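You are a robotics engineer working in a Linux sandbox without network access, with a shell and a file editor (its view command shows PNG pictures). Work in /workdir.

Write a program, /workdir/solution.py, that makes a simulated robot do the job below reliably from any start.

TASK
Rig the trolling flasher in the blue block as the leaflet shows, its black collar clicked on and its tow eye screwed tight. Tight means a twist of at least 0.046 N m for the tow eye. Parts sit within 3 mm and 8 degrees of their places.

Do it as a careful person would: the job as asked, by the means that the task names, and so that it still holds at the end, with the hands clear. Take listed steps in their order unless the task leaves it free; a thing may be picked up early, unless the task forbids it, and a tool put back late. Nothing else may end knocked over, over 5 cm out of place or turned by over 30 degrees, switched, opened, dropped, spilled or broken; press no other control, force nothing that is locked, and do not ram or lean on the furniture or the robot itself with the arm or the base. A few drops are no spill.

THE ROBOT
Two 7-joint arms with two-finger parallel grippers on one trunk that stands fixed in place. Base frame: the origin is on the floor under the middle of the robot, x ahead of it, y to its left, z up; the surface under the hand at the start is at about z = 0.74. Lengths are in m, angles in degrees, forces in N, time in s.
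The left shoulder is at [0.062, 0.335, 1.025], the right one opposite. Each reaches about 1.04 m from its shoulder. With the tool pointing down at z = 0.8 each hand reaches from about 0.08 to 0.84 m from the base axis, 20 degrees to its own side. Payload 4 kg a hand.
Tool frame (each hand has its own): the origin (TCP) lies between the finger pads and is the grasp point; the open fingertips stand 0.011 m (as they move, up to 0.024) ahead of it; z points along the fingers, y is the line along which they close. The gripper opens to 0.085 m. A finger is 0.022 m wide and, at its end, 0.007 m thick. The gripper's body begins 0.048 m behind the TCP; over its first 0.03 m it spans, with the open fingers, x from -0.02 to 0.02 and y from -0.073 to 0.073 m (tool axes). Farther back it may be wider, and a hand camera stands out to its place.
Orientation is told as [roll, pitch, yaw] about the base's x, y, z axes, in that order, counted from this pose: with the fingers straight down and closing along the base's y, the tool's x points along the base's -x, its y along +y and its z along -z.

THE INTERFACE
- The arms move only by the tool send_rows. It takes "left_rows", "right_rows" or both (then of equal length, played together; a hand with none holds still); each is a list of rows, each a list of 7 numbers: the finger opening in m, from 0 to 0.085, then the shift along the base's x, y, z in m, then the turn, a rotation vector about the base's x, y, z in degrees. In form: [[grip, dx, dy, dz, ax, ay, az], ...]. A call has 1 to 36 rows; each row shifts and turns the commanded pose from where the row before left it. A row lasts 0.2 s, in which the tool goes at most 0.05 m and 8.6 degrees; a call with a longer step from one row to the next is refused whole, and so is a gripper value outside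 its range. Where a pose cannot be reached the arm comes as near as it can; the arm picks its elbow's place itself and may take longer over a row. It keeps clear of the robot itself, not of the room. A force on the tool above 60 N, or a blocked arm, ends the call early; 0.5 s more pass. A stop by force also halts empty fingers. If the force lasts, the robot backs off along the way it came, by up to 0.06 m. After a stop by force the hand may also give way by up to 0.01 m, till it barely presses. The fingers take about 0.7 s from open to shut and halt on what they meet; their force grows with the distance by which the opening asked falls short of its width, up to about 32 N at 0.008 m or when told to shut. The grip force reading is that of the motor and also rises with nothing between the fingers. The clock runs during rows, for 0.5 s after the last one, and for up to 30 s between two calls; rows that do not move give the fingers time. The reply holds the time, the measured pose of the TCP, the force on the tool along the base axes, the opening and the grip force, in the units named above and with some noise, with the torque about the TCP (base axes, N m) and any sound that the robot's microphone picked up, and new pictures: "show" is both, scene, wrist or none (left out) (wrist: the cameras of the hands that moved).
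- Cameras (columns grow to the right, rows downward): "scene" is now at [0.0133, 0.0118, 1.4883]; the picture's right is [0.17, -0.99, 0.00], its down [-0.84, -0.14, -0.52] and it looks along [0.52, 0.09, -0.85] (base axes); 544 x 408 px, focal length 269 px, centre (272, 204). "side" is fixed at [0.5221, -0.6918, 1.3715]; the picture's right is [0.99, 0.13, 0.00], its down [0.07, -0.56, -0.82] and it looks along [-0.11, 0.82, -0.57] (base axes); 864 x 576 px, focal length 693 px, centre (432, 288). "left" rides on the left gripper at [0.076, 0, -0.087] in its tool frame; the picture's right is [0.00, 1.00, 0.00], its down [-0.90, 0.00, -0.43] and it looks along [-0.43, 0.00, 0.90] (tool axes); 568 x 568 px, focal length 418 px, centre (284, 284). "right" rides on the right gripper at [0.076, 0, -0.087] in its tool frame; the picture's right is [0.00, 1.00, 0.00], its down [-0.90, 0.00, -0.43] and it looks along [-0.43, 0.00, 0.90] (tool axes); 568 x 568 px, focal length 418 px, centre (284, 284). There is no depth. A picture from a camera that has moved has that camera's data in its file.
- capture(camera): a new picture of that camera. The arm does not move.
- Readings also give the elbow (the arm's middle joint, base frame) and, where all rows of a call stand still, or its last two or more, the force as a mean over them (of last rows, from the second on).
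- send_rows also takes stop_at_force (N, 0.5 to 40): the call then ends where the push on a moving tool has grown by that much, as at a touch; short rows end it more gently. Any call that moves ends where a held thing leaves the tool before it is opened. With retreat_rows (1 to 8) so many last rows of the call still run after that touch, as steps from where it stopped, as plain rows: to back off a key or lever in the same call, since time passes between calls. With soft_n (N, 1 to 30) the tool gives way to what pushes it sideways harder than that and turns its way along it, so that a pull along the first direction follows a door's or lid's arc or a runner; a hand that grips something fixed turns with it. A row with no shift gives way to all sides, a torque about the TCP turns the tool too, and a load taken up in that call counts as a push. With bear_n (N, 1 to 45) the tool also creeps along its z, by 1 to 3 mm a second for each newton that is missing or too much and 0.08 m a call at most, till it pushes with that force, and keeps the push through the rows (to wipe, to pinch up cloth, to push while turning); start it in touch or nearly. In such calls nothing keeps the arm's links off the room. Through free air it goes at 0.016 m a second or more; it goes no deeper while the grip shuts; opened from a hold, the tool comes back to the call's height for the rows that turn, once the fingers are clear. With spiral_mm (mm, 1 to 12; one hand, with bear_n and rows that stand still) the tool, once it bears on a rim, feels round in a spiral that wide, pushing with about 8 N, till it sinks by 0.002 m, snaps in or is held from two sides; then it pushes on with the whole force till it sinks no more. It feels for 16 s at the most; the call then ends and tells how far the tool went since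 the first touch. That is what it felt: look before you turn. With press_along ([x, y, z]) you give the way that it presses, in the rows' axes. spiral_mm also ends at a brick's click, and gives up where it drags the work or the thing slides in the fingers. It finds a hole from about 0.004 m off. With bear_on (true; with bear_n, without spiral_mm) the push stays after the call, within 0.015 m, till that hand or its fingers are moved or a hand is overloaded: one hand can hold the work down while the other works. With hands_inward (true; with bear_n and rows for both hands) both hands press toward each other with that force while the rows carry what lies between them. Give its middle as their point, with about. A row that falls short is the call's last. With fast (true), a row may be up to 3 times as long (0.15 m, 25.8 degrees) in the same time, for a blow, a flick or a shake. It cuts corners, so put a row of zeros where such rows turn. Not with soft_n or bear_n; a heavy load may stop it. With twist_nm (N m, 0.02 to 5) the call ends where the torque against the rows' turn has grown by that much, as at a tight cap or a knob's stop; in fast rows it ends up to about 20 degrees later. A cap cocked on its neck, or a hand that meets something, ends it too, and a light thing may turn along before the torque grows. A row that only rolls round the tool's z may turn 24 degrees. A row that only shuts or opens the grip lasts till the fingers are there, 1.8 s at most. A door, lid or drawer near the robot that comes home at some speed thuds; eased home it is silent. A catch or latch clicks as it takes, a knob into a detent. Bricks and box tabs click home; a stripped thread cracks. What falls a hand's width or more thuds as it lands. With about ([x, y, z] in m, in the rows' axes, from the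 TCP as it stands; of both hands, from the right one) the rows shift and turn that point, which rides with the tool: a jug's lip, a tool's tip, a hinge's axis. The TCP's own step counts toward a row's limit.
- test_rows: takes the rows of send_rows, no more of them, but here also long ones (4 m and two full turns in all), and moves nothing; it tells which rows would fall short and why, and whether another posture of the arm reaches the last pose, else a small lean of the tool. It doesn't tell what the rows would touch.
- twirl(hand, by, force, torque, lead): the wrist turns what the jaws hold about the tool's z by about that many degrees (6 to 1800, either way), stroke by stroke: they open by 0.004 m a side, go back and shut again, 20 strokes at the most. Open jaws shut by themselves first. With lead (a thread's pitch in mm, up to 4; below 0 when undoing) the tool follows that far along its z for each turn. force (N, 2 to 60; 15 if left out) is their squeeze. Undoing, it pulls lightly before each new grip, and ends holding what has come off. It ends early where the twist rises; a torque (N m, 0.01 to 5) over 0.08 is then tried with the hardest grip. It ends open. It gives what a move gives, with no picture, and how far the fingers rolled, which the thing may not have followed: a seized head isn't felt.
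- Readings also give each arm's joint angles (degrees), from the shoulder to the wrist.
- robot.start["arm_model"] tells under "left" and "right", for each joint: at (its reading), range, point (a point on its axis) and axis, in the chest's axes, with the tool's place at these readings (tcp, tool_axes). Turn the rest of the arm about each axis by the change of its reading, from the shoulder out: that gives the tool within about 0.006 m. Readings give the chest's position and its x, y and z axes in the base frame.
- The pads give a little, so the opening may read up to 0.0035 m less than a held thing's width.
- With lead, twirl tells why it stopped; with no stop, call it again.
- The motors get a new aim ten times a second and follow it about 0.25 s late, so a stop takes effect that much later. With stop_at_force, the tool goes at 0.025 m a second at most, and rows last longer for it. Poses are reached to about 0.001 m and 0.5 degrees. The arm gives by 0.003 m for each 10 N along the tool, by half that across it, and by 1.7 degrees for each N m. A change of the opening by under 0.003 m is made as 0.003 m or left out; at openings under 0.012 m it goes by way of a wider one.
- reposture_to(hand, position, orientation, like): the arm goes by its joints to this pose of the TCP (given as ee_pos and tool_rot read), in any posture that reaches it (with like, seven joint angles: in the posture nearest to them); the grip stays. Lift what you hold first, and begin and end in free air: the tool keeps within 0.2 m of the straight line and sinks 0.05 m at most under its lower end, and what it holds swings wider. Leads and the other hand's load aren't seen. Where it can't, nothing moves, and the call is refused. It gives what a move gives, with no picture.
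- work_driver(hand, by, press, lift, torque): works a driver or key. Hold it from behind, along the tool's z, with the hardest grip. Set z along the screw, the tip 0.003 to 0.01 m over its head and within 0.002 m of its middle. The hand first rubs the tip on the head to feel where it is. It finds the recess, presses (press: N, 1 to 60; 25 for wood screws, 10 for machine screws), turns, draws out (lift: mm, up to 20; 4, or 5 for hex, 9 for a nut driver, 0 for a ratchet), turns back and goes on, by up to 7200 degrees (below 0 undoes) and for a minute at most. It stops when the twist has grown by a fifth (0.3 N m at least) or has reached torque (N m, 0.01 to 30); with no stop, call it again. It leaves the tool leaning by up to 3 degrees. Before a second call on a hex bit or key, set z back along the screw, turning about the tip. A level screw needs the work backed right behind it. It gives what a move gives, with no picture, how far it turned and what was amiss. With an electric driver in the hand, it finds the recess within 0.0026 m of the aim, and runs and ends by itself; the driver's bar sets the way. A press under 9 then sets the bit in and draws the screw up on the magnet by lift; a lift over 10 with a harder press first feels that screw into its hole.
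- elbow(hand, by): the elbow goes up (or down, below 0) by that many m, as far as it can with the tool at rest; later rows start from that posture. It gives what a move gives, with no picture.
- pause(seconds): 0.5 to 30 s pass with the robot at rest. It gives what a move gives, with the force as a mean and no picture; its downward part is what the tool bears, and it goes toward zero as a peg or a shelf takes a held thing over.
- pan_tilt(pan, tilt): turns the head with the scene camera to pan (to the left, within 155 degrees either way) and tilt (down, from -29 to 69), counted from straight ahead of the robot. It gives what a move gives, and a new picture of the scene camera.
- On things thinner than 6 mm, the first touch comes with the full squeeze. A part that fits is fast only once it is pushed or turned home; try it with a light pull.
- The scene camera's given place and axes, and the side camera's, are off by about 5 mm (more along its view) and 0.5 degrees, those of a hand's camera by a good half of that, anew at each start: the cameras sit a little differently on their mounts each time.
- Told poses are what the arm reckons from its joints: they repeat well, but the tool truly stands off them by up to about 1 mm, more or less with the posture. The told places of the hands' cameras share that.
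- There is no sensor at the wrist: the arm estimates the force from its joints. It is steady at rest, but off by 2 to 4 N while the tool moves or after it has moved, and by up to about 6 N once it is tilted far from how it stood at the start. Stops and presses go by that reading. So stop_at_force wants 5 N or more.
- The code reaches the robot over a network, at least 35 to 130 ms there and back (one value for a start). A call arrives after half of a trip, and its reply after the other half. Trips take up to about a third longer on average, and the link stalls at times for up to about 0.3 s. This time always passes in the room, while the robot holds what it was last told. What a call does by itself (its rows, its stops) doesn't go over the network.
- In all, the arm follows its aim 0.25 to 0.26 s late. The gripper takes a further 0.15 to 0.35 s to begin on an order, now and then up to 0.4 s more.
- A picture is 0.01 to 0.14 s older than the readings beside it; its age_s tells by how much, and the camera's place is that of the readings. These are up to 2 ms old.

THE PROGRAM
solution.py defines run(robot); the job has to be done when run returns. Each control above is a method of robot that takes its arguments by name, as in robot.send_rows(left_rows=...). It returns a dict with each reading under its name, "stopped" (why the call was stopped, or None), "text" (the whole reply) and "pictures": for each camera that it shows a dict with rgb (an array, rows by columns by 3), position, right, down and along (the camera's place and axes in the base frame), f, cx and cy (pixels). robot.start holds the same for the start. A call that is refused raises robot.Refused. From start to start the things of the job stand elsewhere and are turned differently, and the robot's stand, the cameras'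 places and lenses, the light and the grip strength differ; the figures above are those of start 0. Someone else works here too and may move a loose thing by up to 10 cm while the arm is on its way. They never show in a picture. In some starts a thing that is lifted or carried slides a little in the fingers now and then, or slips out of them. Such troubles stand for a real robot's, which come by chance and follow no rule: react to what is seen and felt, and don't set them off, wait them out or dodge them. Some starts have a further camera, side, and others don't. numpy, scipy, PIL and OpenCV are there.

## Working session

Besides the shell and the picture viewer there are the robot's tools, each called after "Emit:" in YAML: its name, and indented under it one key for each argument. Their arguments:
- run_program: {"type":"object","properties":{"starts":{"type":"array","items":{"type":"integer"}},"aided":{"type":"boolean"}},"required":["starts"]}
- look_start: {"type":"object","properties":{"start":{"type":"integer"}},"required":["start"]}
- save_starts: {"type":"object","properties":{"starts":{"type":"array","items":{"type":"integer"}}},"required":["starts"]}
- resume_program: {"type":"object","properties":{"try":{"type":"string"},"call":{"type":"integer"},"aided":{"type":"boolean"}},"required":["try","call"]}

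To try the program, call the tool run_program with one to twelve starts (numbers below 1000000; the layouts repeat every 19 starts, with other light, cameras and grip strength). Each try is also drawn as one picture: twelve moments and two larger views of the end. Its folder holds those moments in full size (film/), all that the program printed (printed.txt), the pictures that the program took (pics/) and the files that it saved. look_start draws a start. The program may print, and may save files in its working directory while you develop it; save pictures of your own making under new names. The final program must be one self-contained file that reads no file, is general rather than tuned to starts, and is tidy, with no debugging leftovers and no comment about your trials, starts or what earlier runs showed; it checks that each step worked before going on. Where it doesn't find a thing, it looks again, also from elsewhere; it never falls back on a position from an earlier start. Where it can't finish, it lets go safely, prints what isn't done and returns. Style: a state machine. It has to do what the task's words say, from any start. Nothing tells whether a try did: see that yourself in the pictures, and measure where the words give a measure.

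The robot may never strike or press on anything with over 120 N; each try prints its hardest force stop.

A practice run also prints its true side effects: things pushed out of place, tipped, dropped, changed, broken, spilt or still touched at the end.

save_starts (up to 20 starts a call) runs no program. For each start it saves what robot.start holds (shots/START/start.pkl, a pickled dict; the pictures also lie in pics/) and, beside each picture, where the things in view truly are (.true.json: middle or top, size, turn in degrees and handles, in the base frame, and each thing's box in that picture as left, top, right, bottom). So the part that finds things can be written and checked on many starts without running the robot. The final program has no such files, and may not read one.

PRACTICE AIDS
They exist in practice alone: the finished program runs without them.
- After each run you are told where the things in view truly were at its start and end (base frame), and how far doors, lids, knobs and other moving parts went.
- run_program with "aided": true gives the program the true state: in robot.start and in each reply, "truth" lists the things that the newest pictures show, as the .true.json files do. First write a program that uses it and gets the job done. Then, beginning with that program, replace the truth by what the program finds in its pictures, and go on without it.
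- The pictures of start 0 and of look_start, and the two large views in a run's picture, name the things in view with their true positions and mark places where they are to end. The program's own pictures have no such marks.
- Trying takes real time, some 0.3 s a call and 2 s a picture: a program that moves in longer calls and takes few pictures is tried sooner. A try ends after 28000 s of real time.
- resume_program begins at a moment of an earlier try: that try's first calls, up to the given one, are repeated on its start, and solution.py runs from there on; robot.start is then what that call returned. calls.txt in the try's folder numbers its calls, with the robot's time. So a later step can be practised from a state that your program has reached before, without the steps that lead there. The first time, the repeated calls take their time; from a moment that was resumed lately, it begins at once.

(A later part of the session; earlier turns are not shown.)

```bash
cd /workdir; cat src/d_world.py src/e2_survey.py
```

```text
# ---------------------------------------------------------------- the kit and the bench

WALLS = np.array([0.42, 0.57])  # how far behind and left of the board's middle the arms may go
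APRON = 0.048  # how far the table reaches out from under the board's near edge
THREAD_TILT = 52


class Kind:
    """A sort of part. It is gripped where it is width wide, at height hold; the pads reach dip below that.

    On the shaft it sinks over the part below and takes up rise. Let go with a lean under rock, it falls on its foot;
    knocked over, it leans by lying. Its stand holds it at height perch over the board. A fit of sure finds it.
    """

    def __init__(self, name, shape, colour, width=0, hold=0, dip=0, rise=None, sink=0, spins=range(0, 360, 15),
                 tilt=THREAD_TILT, rock=24, lying=90, perch=0, sure=0.45):
        self.name, self.shape, self.colour, self.spins, self.tilt = name, shape, colour, spins, tilt
        self.width, self.hold, self.dip, self.sink, self.perch = np.array([width, hold, dip, sink, perch]) * MM
        self.rise = shape.height - self.sink if rise is None else rise * MM
        self.rock, self.lying, self.sure = rock, lying, sure
        self.unlike = colour if colour in ("red", "green", "orange", "blue") else "foreign"
        self.reversible = shape in (BEAD, KEEL, COLLAR, TUBE)


# In the order in which they are looked for: the plainest first.
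KINDS = {kind.name: kind for kind in [
    Kind("leaflet", LEAFLET, "paper", sure=0.3),
    Kind("block", BLOCK, "blue"),
    Kind("leaf hood", HOOD, "orange", 15.6, 14.5, 4.6, sink=5.4, rock=42),
    Kind("leaf carrier", CARRIER, "orange", 15, 28, 6, rock=40),
    Kind("red bead", BEAD, "red", 13, 5, 4.3),
    Kind("green bead", BEAD, "green", 13, 5, 4.3, sure=0.57),
    Kind("disc star", STAR, "grey", 61, 0.6, 6, rise=1.2, spins=(0, 90, 180, 270), perch=21),
    Kind("shaft", SHAFT, "grey", 4, 46, 11, tilt=58, rock=0, perch=8.3),
    Kind("star bush", BUSH, "white", 26, 4.5, 3.7, rise=8.2, rock=40, lying=121),
    Kind("collar", COLLAR, "black", 26, 4.2, 3.2, rise=8.4, rock=42),
    Kind("keel weight", KEEL, "grey", 18, 8, 7),
    Kind("core tube", TUBE, "white", 11, 12, 9, rock=6),
    Kind("leaf", LEAF, "silver", 1.2, 70, 8, rise=0, spins=(0,), tilt=-8, rock=0, perch=6, sure=0.32),
    Kind("tow eye", EYE, "brass", 12.8, 7, 4, tilt=0),
    Kind("nose cone", CONE, "grey", 20, 3.6, 2.9, rock=34, lying=121)]}


class Body:
    def __init__(self, shape, pose):
        self.shape, self.pose = shape, pose

    @property
    def middle(self):
        return self.pose(self.shape.middle)

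    @property
    def cloud(self):
        return self.pose(self.shape.cloud)


class Thing(Body):
    def __init__(self, kind, pose, fallen=False):
        super().__init__(kind.shape, pose)
        self.kind, self.fallen, self.slot, self.measured = kind, fallen, None, False

    @property
    def perched(self):
        return self.kind.perch > 0 and not self.fallen

    @property
    def stands(self):
        return self.shape is SHAFT or lean(self.pose.axis) < 42

    @property
    def flat(self):
        """Whether it is a leaf or the star, and has fallen."""
        return self.fallen and self.shape in (LEAF, STAR)

    def ends(self):
        """Its pose, and the one with the other end up if that is all the same."""
        return [self.pose, reversed_pose(self.shape, self.pose)][:1 + self.kind.reversible]


def reversed_pose(shape, pose):
    return pose @ Pose(UP * shape.height, np.diag([1.0, -1.0, -1.0]))


def box_gaps(boxes, points):
    """Least distance from points to boxes; below zero inside."""
    if not len(points):
        return 1.0
    q = np.maximum(boxes[:, None, 0] - points, points - boxes[:, None, 1])
    return (norm(np.maximum(q, 0)) + np.minimum(q.max(2), 0)).min()


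def box_corners(boxes):
    choice = np.array([[i & 1, i & 2, i & 4] for i in range(8)]) > 0
    return np.where(choice, boxes[:, None, 1], boxes[:, None, 0]).reshape(-1, 3)


class Bench:
    """The board on the table with the fixtures, the loose parts and the rig."""

    def __init__(self, board):
        self.board, self.half = board, BOARD.corners.max(0)[:2]
        self.fixtures, self.loose, self.rig = [], [], []
        self.rim = board(Sheet(np.array([[-1, -1], [1, -1], [1, 1], [-1, 1]]) * self.half / MM).edges(None)[0])

    def inset(self, points):
        """How far inside the board's edge points lie."""
        return (self.half - abs(self.board.local(points)[..., :2])).min(-1)

    def off_table(self, points):
        return self.board.local(points)[..., 0] < -self.half[0] - APRON

    def floor(self, points):
        return np.where(self.inset(points) > 0, BOARD_Z, TABLE_Z)

    def outward(self, point):
        """The way out over the board's nearest edge, in degrees."""
        local = self.board.local(point)[:2]
        return self.board.yaw + azimuth(local * (self.half - abs(local) <= self.inset(point)))

    def settled(self, shape, pose):
        """Where a part comes to rest after a slide: level on the board, or leaning off its edge."""
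        middle, k = pose(shape.middle), abs(pose.R[2]).argmax()
        pose = shape.resting(swing(pose.R[:, k], UP * np.sign(pose.R[2, k])) @ pose.R, middle, BOARD_Z)
        edge = at_height(middle + self.inset(middle) * heading(self.outward(middle)), BOARD_Z)
        return pose if self.inset(middle) > 0 else Pose(edge, tipped(self.outward(middle), 19)) @ Pose(-edge) @ pose

    def rim_near(self, thing):
        """The board's edge, where it rises above a thing's foot."""
        return self.rim if self.floor(thing.middle) < BOARD_Z else self.rim[:0]

    def forget(self, thing):
        self.loose = [each for each in self.loose if each is not thing]

    def bodies(self, *but):
        return [body for body in self.fixtures + self.loose + self.rig if body not in but]

    def cloud(self, *but):
        return np.concatenate([body.cloud for body in self.bodies(*but)])

    def room(self, tool, boxes, cloud):
        """The gap between a hand and the nearest point of a cloud, up to 50 mm."""
        corners = tool(box_corners(boxes))
        near = np.all((cloud > corners.min(0) - 0.05) & (cloud < corners.max(0) + 0.05), axis=1)
        return min(0.05, box_gaps(boxes, tool.local(cloud[near])))

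    def headroom(self, tool, boxes):
        """The gap between a hand and the board or table."""
        corners = tool(box_corners(boxes))
        return min((corners[:, 2] - self.floor(corners)).min(), self.room(tool, boxes, self.rim))


def pinch_point(width, dip, tilt, x=None):
    """The point between the pads that the lowest corner of a tilted hand passes by dip; x may set it to one side."""
    sine, cosine = np.sin(np.radians(tilt)), np.cos(np.radians(tilt))
    if x is None:
        x = -max(0.0, PAD_HALF - dip / (abs(sine) + cosine)) * np.clip(tilt / 25, -1, 1)
    back = (dip - PAD_HALF * abs(sine) - x * sine) / cosine
    return np.array([x, 0, fingertip(width) - back])


def upright_tilt(axis):
    """The tilt of the hand that stands up an axis given in the tool frame."""
    return np.degrees(np.arctan2(axis[0], -axis[2]))


def pinching(point, R, pinch):
    """The tool pose with axes R that has its pinch point at point."""
    return Pose(point - R @ pinch, R)


def swung(pose, point, degrees):
    """A pose turned about the vertical through a point."""
    return Pose(point, spin(degrees)) @ Pose(-point) @ pose


def blend(a, b, share):
    return Pose(a.p + share * (b.p - a.p), turn(share * rotvec(b.R @ a.R.T)) @ a.R)


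def spread(poses, step=0.015):
    """Poses at small steps along a path."""
    dense = []
    for a, b in zip(poses, poses[1:]):
        count = int(max(norm(b.p - a.p), 0.15 * norm(rotvec(b.R @ a.R.T))) / step) + 1
        dense += [blend(a, b, k / count) for k in range(count)]
    return dense + [poses[-1]]


def slide_path(middle, start, end, step=0.015):
    """The moves of a flat part from one turn about its middle and shift to another, at small steps."""
    count = int(max(norm(end[1] - start[1]), 0.15 * np.radians(abs(end[0] - start[0]))) / step) + 2
    return [swung(Pose(), middle, angle).shifted(shift)
            for angle, shift in zip(np.linspace(start[0], end[0], count), np.linspace(start[1], end[1], count))]


# ---------------------------------------------------------------- finding things

def tints(rgb):
    """Log ratios of red to green and of green to blue, and log brightness."""
    r, g, b = np.moveaxis(np.log(np.asarray(rgb, np.float32) + 6), -1, 0)
    return np.stack([r - g, g - b, (r + g + b) / 3], -1)


def fixed_view(picture):
    return View(picture, Pose(picture["position"], np.array([picture[axis] for axis in ("right", "down", "along")]).T))


def find_board(view):
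    """Roughly where the board lies: the patch of its size that is warmest against what is round it."""
    cell = 0.005
    x, y = np.mgrid[0:1.1:cell, -0.9:0.9:cell]
    uv = view.project(np.dstack([x, y, np.full_like(x, BOARD_Z)]))
    tint = tints(sample(view.rgb, uv))
    warmth = tint[..., 0] + tint[..., 1]
    seen = view.contains(uv)
    warmth = np.clip(warmth - np.median(warmth[seen]), -0.25, 0.35) * seen
    size = tuple(np.round(BOARD.corners.max(0)[1::-1] * 2 / cell).astype(int))
    wider = (size[0] + 12, size[1] + 12)
    best = (-np.inf, None)
    for yaw in range(-20, 21, 2):
        to_grid = cv2.getRotationMatrix2D((x.shape[1] / 2, x.shape[0] / 2), yaw, 1)
        turned = cv2.warpAffine(warmth, to_grid, x.shape[::-1], flags=cv2.WARP_INVERSE_MAP)
        merit = 2 * cv2.boxFilter(turned, -1, size, normalize=False) - cv2.boxFilter(turned, -1, wider, normalize=False)
        row, column = np.unravel_index(merit.argmax(), merit.shape)
        if merit.max() > best[0]:
            column, row = to_grid @ [column, row, 1]
            best = merit.max(), Pose([x[0, 0] + row * cell, y[0, 0] + column * cell, BOARD_Z], spin(yaw))
    return best[1]


HUES = {"wood": (0.0, 0.0, 0.035, 0.04), "brown": (0.15, 0.05, 0.07, 0.08), "table": (-0.32, -0.18, 0.04, 0.04),
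        "grey": (-0.12, -0.22, 0.055, 0.07), "blue": (-0.29, -0.43, 0.045, 0.05), "orange": (0.53, 0.3, 0.11, 0.25),
        "red": (1.0, -0.08, 0.25, 0.12), "green": (-0.62, 0.6, 0.17, 0.22), "brass": (0.03, 0.55, 0.09, 0.22)}


def colour_maps(view, board):
    """How likely each pixel has each colour. Hues are means and spreads of the tints, counted from the board's."""
    tint = tints(cv2.GaussianBlur(view.rgb, (0, 0), 0.6))
    on_board = (BOARD.draw(view, board) > 0) & (view.covered == 0)
    a, b, light = np.moveaxis(tint - np.median(tint[on_board] if on_board.any() else tint[0], axis=0), -1, 0)
    odds = {name: (1 + (((a - a0) / da) ** 2 + ((b - b0) / db) ** 2) / 8) ** -5 / np.sqrt(da * db)
            for name, (a0, b0, da, db) in HUES.items()}
    total = sum(odds.values())
    maps = {name: (each / total).astype(np.float32) for name, each in odds.items()}
    blurred_rim = cv2.morphologyEx(BOARD.draw(view, board), cv2.MORPH_GRADIENT, np.ones((3, 3))) > 0
    maps["grey"][blurred_rim] *= 0.5
    maps["silver"] = maps["grey"] + maps["wood"] * np.clip((-a / 2 - b - 0.07) / 0.05, 0, 1) * ~blurred_rim
    maps["white"] = maps["grey"] * np.clip((light + 0.7) / 0.3, 0, 1)
    maps["black"] = maps["grey"] * np.clip((-0.3 - light) / 0.3, 0, 1)
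    maps["paper"] = (1 - maps["table"]) * (view.hit(view.pixels(), BOARD_Z)[..., 0] > board.p[0] + 0.155)
    maps["foreign"] = 1 - maps["wood"] - maps["brown"] - maps["table"] - maps["blue"]
    return maps


def some(points, count):
    return points[np.random.default_rng(0).permutation(len(points))[:count]]


def probes(shape, R):
    """Points of a shape that has these axes, and points just outside its plan; from the floor under its middle."""
    pose = shape.resting(R, np.zeros(3), 0.0)
    face = shape.showing(R)
    cloud, plan, inner = pose(face.cloud), Plan(face, pose), []
    for piece in face.pieces:
        points = (pose @ piece.place)(piece.cloud())
        depths = -plan.outside(points)
        inner.append(points[depths >= min(1.99 * MM, depths.max() / 2, depths.max())])
    around = some(plan.around(3 * MM), 80)
    nearest = norm(around[:, None] - cloud[:, :2]).argmin(1)
    return some(np.concatenate(inner), 80), np.c_[around, cloud[nearest, 2]], cloud


class Search:
    """Looks for things in some pictures, over a patch of the bench that is cut into cells."""

    LAYER, LAYERS = 4 * MM, 27

    def __init__(self, bench, views, middle, half, cell, misleading=()):
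        self.bench, self.views, self.cell = bench, [copy.copy(view) for view in views], cell
        self.misleading, self.trail = misleading, None
        self.maps = [colour_maps(view, bench.board) for view in views]
        for view in self.views:
            view.bench, view.covered = bench, view.covered | bench.off_table(view.hit(view.pixels(), TABLE_Z))
        self.corner, self.counts = middle[:2] - half, (2 * np.broadcast_to(half, 2) / cell).astype(int)
        self.spots = np.c_[self.corner + cell * np.argwhere(np.ones(self.counts)), np.zeros(self.counts.prod())]
        self.floor = np.where(bench.inset(self.spots) > 2 * MM, BOARD_Z, TABLE_Z).reshape(self.counts)

    def explain(self, *bodies):
        """Takes the pixels of known things out of the search."""
        for view, body in itertools.product(self.views, bodies):
            if view.camera.local(body.pose(body.shape.corners))[:, 2].min() > 0.01:
                view.covered = view.covered | cv2.dilate(body.shape.draw(view, body.pose), np.ones((5, 5), np.uint8))

    def explain_room(self):
        """Takes wide grey or blue areas beside the board out of the search."""
        for view, maps in zip(self.views, self.maps):
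            size = int(0.032 * view.f / (view.camera.p[2] - TABLE_Z)) | 1
            beside = (maps["grey"] + maps["blue"] > 0.5) & (BOARD.draw(view, self.bench.board) == 0)
            wide = cv2.blur(beside.astype(np.float32), (size, size)) > 0.9
            view.covered = view.covered | cv2.dilate(wide.astype(np.uint8), np.ones((size + 4, size + 4), np.uint8))

    def volume(self, colour):
        """For each cell at each height, how much the pictures agree that it has a colour."""
        sums = np.zeros((self.LAYERS, *self.counts, 2), np.float32)
        for view, maps in zip(self.views, self.maps):
            seen = np.dstack([maps[colour], np.ones_like(maps[colour])]) * (view.covered == 0)[..., None]
            lens = np.array([[view.f, 0, view.centre[0]], [0, view.f, view.centre[1]], [0, 0, 1]]) @ view.camera.R.T
            beside = seen * (1 - BOARD.draw(view, self.bench.board))[..., None]
            for k, z in enumerate(TABLE_Z + self.LAYER * np.arange(self.LAYERS)):
                origin = at_height(self.corner, z) - view.camera.p
                sums[k] += cv2.warpPerspective(seen if z > BOARD_Z - 3 * MM else beside, lens @ np.c_[[0, self.cell, 0], [self.cell, 0, 0], origin],
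                                               self.counts[::-1].tolist(), flags=cv2.WARP_INVERSE_MAP | cv2.INTER_LINEAR)
        return sums[..., 0] / (sums[..., 1] + 0.15)

    def cells(self, spots, points):
        index = np.round((spots[:, None, :2] + points[:, :2] - self.corner) / self.cell).astype(int)
        return np.clip(index[..., 0], 0, self.counts[0] - 1), np.clip(index[..., 1], 0, self.counts[1] - 1)

    def read(self, volume, spots, heights, points):
        layer = np.round((heights[:, None] + points[:, 2] - TABLE_Z) / self.LAYER).astype(int)
        return volume[(np.clip(layer, 0, self.LAYERS - 1), *self.cells(spots, points))]

    def best_place(self, kind, way, spots, inside, outside):
        """Where a part that lies in a certain way agrees best with the colours: the merit and the pose."""
        inner, around, cloud = probes(kind.shape, way.R)
        low = np.r_[some(cloud[cloud[:, 2] < BOARD_Z - TABLE_Z], 150), np.zeros((1, 3))]

        def ground(spots):
            return self.bench.floor(spots) if way.downhill is None else np.full(len(spots), TABLE_Z)

        floor = ground(spots) + way.lift
        rough = self.read(inside, spots, floor, inner[:12]).mean(1) - self.read(outside, spots, floor, around[::8]).mean(1)
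        spots = spots[np.argsort(-rough)[:400]]
        for step in min(kind.shape.radius, 0.064) * np.array([1 / 8, 1 / 16, 1 / 32, 0, 0]):
            floor = (self.floor[self.cells(spots, low)] - low[:, 2]).max(1)
            steady = abs(floor - ground(spots)) < 4 * MM
            floor += way.lift
            merit = self.read(inside, spots, floor, inner).mean(1) * (1 - self.read(outside, spots, floor, around).mean(1))
            merit *= steady * self.trust(spots)
            best = merit.argmax()
            found = merit[best], kind.shape.resting(way.R, spots[best], floor[best])
            spots = spots[best] + np.mgrid[-3:4, -3:4, 0:1].reshape(3, -1).T * max(step, self.cell / 2)
        return found

    def trust(self, spots):
        """Less for the places where a closer look has shown nothing, and for those far from the trail of a lost part."""
        doubts = [norm((spots - place)[..., :2]) < 0.015 for place in self.misleading]
        if self.trail is not None:
            doubts.append(np.min([norm((spots - place)[..., :2]) for place in self.trail], axis=0) > 0.16)
        return 0.6 ** np.sum(doubts, axis=0)

    def guesses(self, kind, fallen):
        """For each way that a part may lie: the merit of its best place, the pose there and the odds of that way."""
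        radius, inside, outside = kind.shape.radius, self.volume(kind.colour), self.volume(kind.unlike) ** 2
        layers = int((kind.shape.height + kind.perch) / self.LAYER) + 7
        near = cv2.dilate(inside[:layers].max(0), np.ones((int(min(radius, 0.04) / self.cell) | 1,) * 2)) > 0.5
        spots, found = self.spots[near.ravel()], []
        for way in fallen_ways(kind) if fallen and kind.perch else usual_ways(kind, self.bench.board):
            places = spots[self.bench.inset(spots) > 0.02] if way.lift else spots
            if way.downhill is not None:
                reach = way.downhill * radius
                places = spots[(self.bench.inset(spots + reach) < 0) & (self.bench.inset(spots - reach) > 0)]
            if len(places):
                found.append((*self.best_place(kind, way, places, inside, outside), way.odds))
        return sorted(found, key=lambda guess: -guess[0] * guess[2])

    def agreement(self, kind, pose):
        """How well a part's outline encloses its colour, with bare ground round it. A mirror that lies shows some wood."""
        shape, sums = kind.shape.showing(pose.R), np.full((2, 2), 1e-6)
        for view, maps in zip(self.views, self.maps):
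            uv = view.project(pose(shape.corners))
            gap = int(min(2.5 * MM * view.f / norm(pose.p - view.camera.p), 10)) + 2
            low, high = (np.clip(corner, 0, view.size).astype(int) for corner in (uv.min(0) - gap, uv.max(0) + gap + 1))
            if np.all(high > low):
                crop, blank = np.s_[low[1]:high[1], low[0]:high[0]], np.zeros((high - low)[::-1], np.uint8)
                inside, free = shape.draw(view, pose, blank.copy(), low), view.covered[crop] == 0
                if pose(shape.corners)[:, 2].min() < BOARD_Z - 0.008 and self.bench.inset(pose(shape.middle)) < 0:
                    free &= BOARD.draw(view, self.bench.board, blank, low) == 0
                away = cv2.distanceTransform(1 - inside, cv2.DIST_L2, 3)
                for k, (zone, likely) in enumerate(((away == 0, maps[kind.colour][crop]),
                                                    ((away > 1) & (away <= gap), 1 - maps[kind.unlike][crop] ** 2))):
                    sums[k] += likely[zone & free].sum(), (zone & free).sum()
        enclosed, bare = sums[:, 0] / (sums[:, 1] + 3)
        return min(enclosed / 0.65, 0.9) * bare if shape.face else enclosed * bare

    def rate(self, kind, pose, odds=1.0, loose=False):
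        """Fits a guess to the pictures; gives how well it then agrees with them, and its pose.

        A part that is level is kept so, unless it is let loose.
        """
        close = self.cell < 1.5 * MM
        level = not loose and (abs(pose.R[2]).max() if kind.perch else abs(pose.axis[2])) > 0.999
        if kind.shape is SHAFT:
            pose = best_move(SHAFT, pose, self.views, shifts(pose.axis * 0.025, np.cross(UP, pose.axis) * 0.002))
        elif close if kind.shape.radius > 0.02 else lean(pose.axis) < 1:
            pose = best_move(kind.shape.showing(pose.R), pose, self.views, shifts(*LEVEL * 0.004))
        shift = np.array([2, 2, 3 if kind.perch and not level else 1]) * MM
        for _ in range(2 if kind.perch and not level else 1):
            pose, share = fit(kind.shape.showing(pose.R), pose, self.views, shift, [0.01, 0.01, 5] if level else 6,
                              (9, 6, 4, 2, 2) if close else (4, 3, 2, 2))
        return odds * self.trust(pose(kind.shape.middle)) * np.sqrt(share * self.agreement(kind, pose)), pose

    def find(self, kind, fallen=False, known=()):
        """The most likely part of a kind, which may still be at a known pose; and how well it fits the pictures."""
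        guesses = self.guesses(kind, fallen)
        count = 60 if self.cell < 1.5 * MM else 30 if fallen else 8
        tries = [(pose, odds) for k, (merit, pose, odds) in enumerate(guesses)
                 if merit > 0.6 * guesses[0][0] and (k < count or odds == 1 and k < 3 * count)]
        rated = [self.rate(kind, *each) for each in tries + [(pose, 0.95) for pose in known]]
        if not rated:
            return None, 0.0
        quality, pose = max(rated, key=lambda each: each[0])
        if fallen and kind.shape is SHAFT:
            quality, pose = max((self.rate(kind, end @ Pose(R=spin(roll))) for end in (pose, reversed_pose(SHAFT, pose))
                                 for roll in (0, 45, 90, 135)), key=lambda each: each[0])
        elif fallen:
            quality, pose = max((quality, pose), self.rate(kind, pose, 0.9, loose=True), key=lambda each: each[0])
        return Thing(kind, self.at_rest(kind, pose), fallen), quality

    def at_rest(self, kind, pose):
        """A tapered part that lies on the open board leans as its shape makes it."""
        middle = pose(kind.shape.middle)
        if kind.lying == 90 or abs(lean(pose.axis) - kind.lying) > 10 or self.bench.inset(middle) < 0.01:
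            return pose
        axes = swing(pose.axis, tipped(azimuth(pose.axis), kind.lying)[:, 2]) @ pose.R
        return fit(kind.shape, kind.shape.resting(axes, middle, BOARD_Z), self.views, [0.002, 0.002, 0.0005], [0.01, 0.01, 5], (3, 2, 2))[0]

    def find_anywhere(self, kind, fallen=False):
        """Like find, but a doubtful match has to hold its own against the best ones elsewhere."""
        options, misleading = [self.find(kind, fallen)], self.misleading
        while len(options) < 3 and 0 < options[-1][1] < kind.sure + 0.15:
            self.misleading = [*self.misleading, options[-1][0].middle]
            options.append(self.find(kind, fallen))
        self.misleading = misleading
        return max(options, key=lambda option: option[1])


# A way to lie: the part's axes, how likely that is, how high something holds it up, and where it leans off the board.
Way = collections.namedtuple("Way", "R odds lift downhill", defaults=(1, 0.0, None))


def usual_ways(kind, board):
    """The ways a part may be found: on its stand if it has one, else on its foot, on its side or leaning."""
    shape = kind.shape
    if shape is SHAFT:
        return [Way(spin(board.yaw + yaw) @ pitch(90), lift=kind.perch) for yaw in range(0, 360, 90)]
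    yaws = {STAR: range(0, 90, 6), CARRIER: range(0, 90, 9), EYE: range(0, 180, 45), BLOCK: (0, 90),
            LEAFLET: range(-30, 31, 2)}.get(shape, (0,))
    upright = [spin(board.yaw + yaw) for yaw in yaws]
    ways = [Way(R, lift=kind.perch) for R in upright]
    if shape not in (STAR, BLOCK, LEAF, LEAFLET):
        rolls = {EYE: {90: 0.99, 45: 0.9, 135: 0.9, 0: 0.9}, CARRIER: {45: 0.9}}.get(shape, {0: 0.9})
        step = 5 if shape is TUBE else 15
        for yaw, angle, roll in itertools.product(range(0, 180 if kind.reversible else 360, step), {90, kind.lying}, rolls):
            ways.append(Way(spin(yaw) @ pitch(angle) @ spin(roll), rolls[roll]))
    if shape in (CARRIER, HOOD, COLLAR):
        for side, angle, R in itertools.product(board.yaw + np.arange(0, 360, 90), (15, 25, 35), upright):
            ways.append(Way(tipped(side, angle) @ R, 0.95, downhill=heading(side)))
    return ways


def fallen_ways(kind):
    """The ways a part that belongs on a stand may lie once it has been dropped."""
    if kind.shape is SHAFT:
        return [Way(spin(yaw) @ pitch(angle), lift=lift * MM)
                for yaw in range(0, 360, 2) for angle, lift in ((90, 0), (90, 8), (90, 22), (83, 0), (97, 0))]
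    if kind.shape is STAR:
        ways = [Way(spin(yaw), lift=lift) for yaw in range(0, 90, 6) for lift in (0, kind.perch)]
        return ways + [Way(tipped(side, angle) @ spin(yaw), 0.9, lift * MM) for yaw in range(0, 90, 10)
                       for side in range(0, 360, 45) for angle, lift in ((12, 0), (24, 0), (15, 10))]
    ways = [Way(spin(yaw) @ pitch(90) @ spin(roll), odds, lift * MM) for yaw in range(0, 180, 9)
            for roll, lift, odds in ((90, 0, 1), (90, 21, 0.9), (0, 0, 0.9), (30, 0, 0.9), (60, 0, 0.9), (120, 0, 0.9), (150, 0, 0.9))]
    return ways + [Way(spin(yaw) @ pitch(angle) @ spin(90), 0.9) for yaw in range(0, 360, 12) for angle in (75, 55, 30)]


def fit_fallen_shaft(prior, views):
    """Measures a shaft that has been dropped; its tab tells how it is rolled."""
    spot = UP * KINDS["shaft"].hold
    pose = best_move(SHAFT, prior, views, shifts(prior.axis * 0.015, np.cross(UP, prior.axis) * 0.004))
    pose = fit(SHAFT, pose, views, 0.003, 2, pivot=spot)[0]
    rolls = [fit(TAB, pose @ Pose(R=spin(roll)), views, 0.0007, 4, (4, 3, 2, 2)) for roll in range(0, 180, 15)]
    tab = max(rolls, key=lambda each: each[1])[0]
    return fit(SHAFT, Pose(tab.p, swing(tab.axis, pose.axis) @ tab.R), views, 0.001, 1, (3, 2, 2), pivot=spot)


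def presence(thing, view, board):
    """How plainly a picture shows a thing at its pose, by its edges and its colour."""
    shape = thing.shape.showing(thing.pose.R)
    pose, share = fit(shape, thing.pose, [view], [0.0007, 0.0007, 0.001], [1, 1, 4])
    inside = (shape.draw(view, pose) > 0) & (view.covered == 0)
    return share * colour_maps(view, board)[thing.kind.colour][inside].sum() / (inside.sum() + 1)


def read_leaf(pose, views):
    """Turns a leaf's frame so that x is toward its smooth edge and y is its printed face.

    That face has a stripe along the smooth edge; from the other face the jagged edge looks rough.
    """
    angles, radii = np.radians(np.linspace(-32, 32, 130)), 59.4 - np.array([[-0.5], [0.5], [3.6], [8]])
    stripe, rough = np.zeros(2), np.zeros(2)
    for k, side in enumerate((1, -1)):
        points = pose(np.dstack([side * (radii * np.cos(angles) - 43.9), 0 * radii * angles, 40 + radii * np.sin(angles)]) * MM)
        red = np.concatenate([np.log(sample(view.rgb, view.project(points))[..., 0] + 6.0) for view in views], axis=1)
        stripe[k], rough[k] = np.median(red[3] - red[2]), np.median(abs(red[:2, 4:] - red[:2, :-4]).max(0))
    printed = stripe.max() > 0.25
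    x = np.array([1, -1])[stripe.argmax() if printed else rough.argmin()]
    y = np.sign(pose.local(views[0].camera.p)[1]) * (1 if printed else -1)
    return pose @ Pose(LEAF.middle, np.diag([x, y, x * y])) @ Pose(-LEAF.middle)
```

```bash
cd /workdir; cat src/e_motion.py src/f_grasp.py
```

```text
# ---------------------------------------------------------------- moving about

PARKED = np.array([0.0, 0, 0, 52, 0, 95, 0])


def joint_line(a, b, step):
    return np.linspace(a, b, int(abs(b - a).max() / step) + 2)[1:]


class Mover:
    """Takes the hands from place to place, clear of the things on the bench and of the walls round it.

    Long ways are made by the joints, short ones by rows.
    """

    def __init__(self, robot):
        self.robot = robot
        self.arms = [Arm(robot, "right"), Arm(robot, "left")]
        self.bench = None

    def hull(self, arm):
        """Boxes round a hand and what it holds."""
        boxes = hand_boxes(arm.opening if arm.load else max(arm.grip, arm.opening))
        if not arm.load:
            return boxes
        points = arm.held(arm.load.shape.cloud)
        cells = np.floor(points / 0.025) @ [1, 100, 10000]
        lumps = [points[cells == cell] for cell in np.unique(cells)]
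        return np.concatenate([boxes, [[lump.min(0) - MM, lump.max(0) + MM] for lump in lumps]])

    def roomy(self, arm, track):
        """Whether the arm has leeway all along a joint path. Where it is short of it now, it may use a little more."""
        if track is None:
            return False
        cloud = self.bench.cloud(arm.load)
        tall = cloud[cloud[:, 2] > 0.92][::3]
        least = np.minimum(0, self.leeway(arm, arm.joints, tall) - [0.02, 0.02, 0.02, 0.025, 0.025, 0.005])
        return all(np.all(self.leeway(arm, q, tall) >= least) for q in track[::-2])

    def leeway(self, arm, q, tall):
        """The room that a posture has to spare: to the two walls, under the elbow, to trunk and shoulders, to tall things."""
        tool, points, _ = arm.chain.forward(q)
        forearm, fist = np.linspace(points[3], points[5], 6), np.linspace(points[5], tool.p, 5)
        limb, posts = np.concatenate([forearm, fist])[:, :2], np.array([[0, 0], *[each.chain.shoulder[:2] for each in self.arms]])
        return np.r_[self.bench.board.p[:2] + WALLS - limb.max(0), points[3, 2] - arm.chain.shoulder[2] - 0.07,
                     norm(limb).min() - 0.16, norm(fist[:, None, :2] - posts).min() - 0.15,
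                     norm(forearm[:, None] - tall).min(initial=1) - 0.075]

    def postures(self, arm, poses):
        """Postures at the first of some poses, from which the arm can go through the others."""
        path = spread(poses)
        return (q for q in arm.chain.postures(poses[0]) if self.roomy(arm, arm.chain.follow(q, path)))

    def reaches(self, arm, *poses):
        return next(self.postures(arm, poses), None) is not None

    def clear(self, arm, poses, margin):
        boxes, cloud = self.hull(arm), self.bench.cloud(arm.load)
        return all(min(self.bench.room(pose, boxes, cloud), self.bench.headroom(pose, boxes)) > margin for pose in poses)

    def free_above(self, arm, pose):
        """The lowest pose over a given one that has free air all round, as far as the arm reaches."""
        for _ in range(30):
            higher = pose.shifted(UP * 0.01)
            if self.clear(arm, [pose], 0.028) or norm(arm.chain.wrist(higher)) > 0.715:
                break
            pose = higher
        return pose

    def passable(self, arm, stops):
        """Whether the arm can go by its joints from stop to stop."""
        if any(q is None for q in stops):
            return False
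        track = np.concatenate([joint_line(a, b, 2.5) for a, b in zip(stops, stops[1:])])
        if not self.roomy(arm, track) or not all(arm.chain.within(q) for q in stops[1:]):
            return False
        tools = [arm.chain.forward(q)[0] for q in track]
        ends = np.array([arm.chain.forward(stops[0])[0].p, tools[-1].p])
        return all(self.clear(arm, [tool], min(0.025, norm(ends - tool.p).min() / 4)) for tool in tools[::-1])

    def joint_route(self, arm, goal):
        """The stops of the lowest way by the joints that touches nothing, or None."""
        start = arm.joints
        routes = [[start, goal]]
        for height in (0.9, 0.98, 1.05, 1.11, 1.17):
            a, b = arm.chain.lifted(start, height), arm.chain.lifted(goal, height)
            routes += [[start, a, goal], [start, b, goal], [start, a, b, goal]]
        routes += [[start, a, PARKED, b, goal], [start, PARKED, goal]]
        for lift, bend in itertools.product((15, 30, 45), (0, 20, -15)):
            c, d = (q - [0, min(lift, q[1] + 15), 0, -bend, 0, 0, 0] for q in (start, goal))
            routes += [[start, c, b, goal], [start, a, d, goal], [start, c, d, goal], [start, c, PARKED, d, goal]]
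        return next((stops for stops in routes if self.passable(arm, stops)), None)

    def ride(self, arm, stops, goal):
        """Goes along a route in hops that keep the tool near a straight line."""
        hops = [q for a, b in zip(stops, stops[1:]) if abs(b - a).max() > 1 for q in arm.chain.hops(a, b)]
        poses = [arm.chain.forward(q)[0] for q in hops[:-1]] + [goal]
        for pose, q in zip(poses, hops):
            if not arm.reposture(pose, q):
                half = (arm.joints + q) / 2
                if not (arm.reposture(arm.chain.forward(half)[0], half) and arm.reposture(pose, q)):
                    return False
        return True

    def glance(self, arm, *steps):
        """A picture from the first of some nearby places that the hand can get to, else from where it is."""
        for step in steps:
            path = spread([arm.aim, arm.aim.shifted(step)])
            if norm(arm.chain.wrist(path[-1])) < 0.722 and self.roomy(arm, arm.chain.follow(arm.joints, path)):
                if self.clear(arm, path[-1:], 0.004):
                    return arm.look(path[-1], step=0.015)
        return arm.look()

    def look_down(self, arm, eye, target):
        """A picture taken from eye, or from a little farther out, toward a target; None if the arm can't get there."""
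        arm.grip = OPEN
        for ahead, az in itertools.product((0, 0.04, 0.08), (0, 40, -40)):
            place = eye + [ahead, 0, 0]
            along = unit(target - place)
            right = unit(np.cross(along, heading(az)))
            if self.go(arm, Pose(place, np.c_[right, np.cross(along, right), along]) @ arm.mount.inverse()):
                return arm.look()
        return None

    def sweep(self, turn_number):
        """Pictures from above along the whole board, each half by the hand on its side; each turn from other places."""
        board, views = self.bench.board, []
        for k, y in enumerate(np.linspace(0.41, -0.41, 7 + turn_number % 3)):
            eye = board([(0.08, -0.05)[(k + turn_number) % 2], y, 0.4])
            views.append(self.look_down(self.arms[int(y > 0.01)], eye, board([-0.03 * (turn_number % 2), 0.8 * y, 0])))
        return [view for view in views if view]

    def leave(self, arm):
        """Rises into free air."""
        risen = self.free_above(arm, arm.aim)
        if risen is not arm.aim:
            arm.move(risen, step=0.02)

    def go(self, arm, goal, then=()):
        """Brings a hand to a goal, in a posture from which it can go on through the poses of then; tells if it did."""
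        for other in self.arms:
            if other is not arm:
                self.park(other)
        if norm(goal.p - arm.aim.p) < 0.2 and norm(rotvec(goal.R @ arm.aim.R.T)) < 0.6:
            if self.clear(arm, spread([arm.aim, goal])[1:], 0.005):
                if self.roomy(arm, arm.chain.follow(arm.joints, spread([arm.aim, goal, *then]))) and arm.move(goal):
                    return True
        self.leave(arm)
        entry = self.free_above(arm, goal)
        if not self.clear(arm, spread([entry, goal]), 0.002):
            return False
        for q in self.postures(arm, [entry, goal, *then]):
            stops = self.joint_route(arm, q)
            if stops and self.ride(arm, stops, entry) and (entry is goal or arm.move(goal, step=0.02)):
                return True
        return False

    def travel(self, arm, goal, then=()):
        if not self.go(arm, goal, then):
            raise Trouble("the %s arm finds no way" % arm.name)

    def park(self, arm):
        """Folds an arm up out of the way."""
        if abs(arm.joints - PARKED)[[1, 3, 5]].max() < 8 and norm(arm.pose.p - arm.chain.forward(PARKED)[0].p) < 0.03:
            return
        self.leave(arm)
        stops = self.joint_route(arm, PARKED)
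        if not (stops and self.ride(arm, stops, arm.chain.forward(PARKED)[0])):
            raise Trouble("the %s arm cannot make way" % arm.name)


# ---------------------------------------------------------------- ways to take a part

TILTS = np.arange(-38, 63, 4.0)  # at which the hand can work close over the board
ODD_HOLDS = ((0, 0), (0, 7), (0, -7), (0, 8.5), (0, -8.5), (25, -6), (25, -9), (38, -9), (-25, 9), (-36, 8))  # tilt, mm across the pads


def spread_for(width):
    """The opening with which the fingers go round a part."""
    return min(OPEN, width + 0.012)


def landing(kind, held, width):
    """How best to let a held part go over a level floor: its cost, the tool's pose and whether the part will stand."""
    leans = np.array([lean(hand(0, tilt) @ held.axis) for tilt in TILTS])
    stands = leans.min() < kind.rock
    misses = leans if stands else abs(leans - kind.lying)
    corners, options = box_corners(hand_boxes(spread_for(width))), []
    for tilt, miss in zip(TILTS, misses):
        if miss < (kind.rock if stands else misses.min() + 10):
            pose = kind.shape.resting(hand(0, tilt) @ held.R, np.zeros(3), 0.0) @ held.inverse()
            drop = max(0.0, -pose(corners)[:, 2].min())
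            options.append((drop / MM + 4 * (miss / max(kind.rock, 5)) ** 2, pose.shifted(UP * (drop + 0.3 * MM)), stands))
    return min(options, key=lambda option: option[0])


class Grasp:
    """A way to take a thing: the hand's axes and a spot in the thing's frame, and the point between the pads for it.

    With a final one the thing can go straight to its place; else it is set down first.
    """

    def __init__(self, pose, axes, spot, pinch, width, cost=0.0, final=True):
        self.pose, self.spot, self.width, self.cost, self.final = pose, spot, width, cost, final
        self.tool, self.pinch, self.opening = pinching(spot, axes, pinch), pinch, spread_for(width)

    @property
    def way_off(self):
        """The direction from which the fingers come, and in which they lift the thing."""
        closing = self.pose.R @ self.tool.R[:, 1]
        return self.pose.axis if lean(self.pose.axis) < 42 else unit(UP - closing * closing[2])


def grasps_of(part, floor):
    if part.shape is SHAFT:
        return shaft_grasps(part)
    if part.shape is LEAF and part.fallen:
        return leaf_grasps(part)
    return standing_grasps(part) if part.stands else lying_grasps(part, floor)


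def shaft_grasps(part):
    """Ways to take the lying shaft: near its tab and deep in the fingers, as far as what is under it allows."""
    kind, down = part.kind, azimuth(-part.pose.R[2])
    holds, dips = kind.hold + np.array([0, -10, 15, 35, 60, 90]) * MM, np.array([11, 7, 5, 3.8, 2.8]) * MM
    for axes, bother in ((hand(down, kind.tilt), 0), (hand(down + 180, -40), 8)):
        tilt = hand_angles(part.pose.R @ axes)[1]
        for hold, dip in itertools.product(holds, dips):
            cost = bother + (kind.dip - dip) / MM + abs(hold - kind.hold) / 0.008
            yield Grasp(part.pose, axes, UP * hold, pinch_point(kind.width, dip, tilt), kind.width, cost)


def standing_grasps(part):
    """Ways to take a part that stands. A carrier that leans swings in the grip, so it has to be stood up first."""
    kind, spot = part.kind, UP * part.kind.hold
    steady = part.shape is not CARRIER or lean(part.pose.axis) < 10
    for angle in kind.spins:
        yield Grasp(part.pose, hand(angle, kind.tilt), spot, pinch_point(kind.width, kind.dip, kind.tilt), kind.width, 0, steady)
        for tilt, x in ODD_HOLDS if not kind.perch else ():
            pinch = pinch_point(kind.width, kind.dip, tilt, x * MM)
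            yield Grasp(part.pose, hand(angle, tilt), spot, pinch, kind.width, 14 + abs(x) / 7, False)


def leaf_grasps(part):
    """Ways to take a fallen leaf: by its faces if it is steep, else across its widest part, where that has air under it."""
    by_faces = [(z, 0, cover, 1.2) for z in (70, 55, 40, 25, 10) for cover in (8, 3)]
    by_rim = [(40, x, cover, 31) for x in (0, 4, -4, 7.5, -7.5) for cover in (9, 6.5, 4.5)]
    for angle, tilt in itertools.product((0, 90, 180, 270), range(-180, 180, 8)):
        axes = hand(angle, tilt)
        _, closing, fingers = part.pose.R[2] @ axes
        for z, x, cover, width in np.array(by_rim if angle % 180 else by_faces) * MM if abs(closing) < 0.72 and fingers < -0.5 else ():
            cost = 10 + 8 * (1 + fingers) + (9 * MM - cover + abs(x) / 3) / MM + max(0, abs(tilt) - 66) / 20
            grasp = Grasp(part.pose, axes, UP * z, np.array([x, 0, fingertip(width) - cover]), width, cost, False)
            if grasp.tool.local(LEAF.corners)[:, 2].min() > fingertip(width) - 0.05:
                yield grasp


def lying_grasps(part, floor):
    """Ways to take a part that has fallen over: across its axis, by its ends or, if nothing else fits, askew."""
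    kind = part.kind
    for pose in part.ends():
        toward = azimuth(pose.axis)
        ways = [(az, UP * kind.hold, kind.width) for az in toward + np.arange(0, 360, 180 if lean(pose.axis) < 160 else 30)]
        if kind.reversible:
            ways.append((toward + 90, kind.shape.middle, kind.shape.height))
        for az, spot, width in ways:
            dip = min(pose(spot)[2] - floor - 0.7 * MM, 10 * MM)
            for tilt in (58, 52, 40, 28, 16, 8, 0, -8, -16, -24, -31, -38):
                for x in (-7, -3.5, 0, 3.5, 7) + (-8.5, 8.5) * (tilt == 0):
                    pinch = pinch_point(width, dip, tilt, x * MM)
                    cover = fingertip(width) - pinch[2]
                    if cover < 2.5 * MM:
                        continue
                    grasp = Grasp(pose, pose.R.T @ hand(az, tilt), spot, pinch, width, max(0, 4 * MM - cover) / MM + abs(x) / 14)
                    held = grasp.tool.inverse()
                    on_shaft = upright_tilt(held.axis)
                    threads = kind.shape in (BEAD, KEEL, TUBE, CONE) and (50 < on_shaft < 67 or -39 < on_shaft < -30)
                    if threads and abs(held.axis[1]) < 0.1:
                        hang = -grasp.tool(np.array([[-PAD_HALF, 0, fingertip(width)], [PAD_HALF, 0, fingertip(width)]]))[:, 2].min()
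                        grasp.cost += 2 * (on_shaft < 0) + max(0, hang) / 0.004
                    else:
                        cost, _, stands = landing(kind, held, width)
                        grasp.cost, grasp.final = grasp.cost + cost + (6 if stands else 20), False
                    yield grasp
    for az, (tilt, x) in itertools.product(range(0, 360, 15), ODD_HOLDS + ((52, -7),)):
        across = (part.cloud - part.middle) @ heading(az + 90)
        spot = part.middle + heading(az + 90) * (across.max() + across.min()) / 2
        pinch = pinch_point(np.ptp(across), spot[2] - floor - 0.7 * MM, tilt, x * MM)
        yield Grasp(part.pose, part.pose.R.T @ hand(az, tilt), part.pose.local(spot), pinch, np.ptp(across), 45, False)
```

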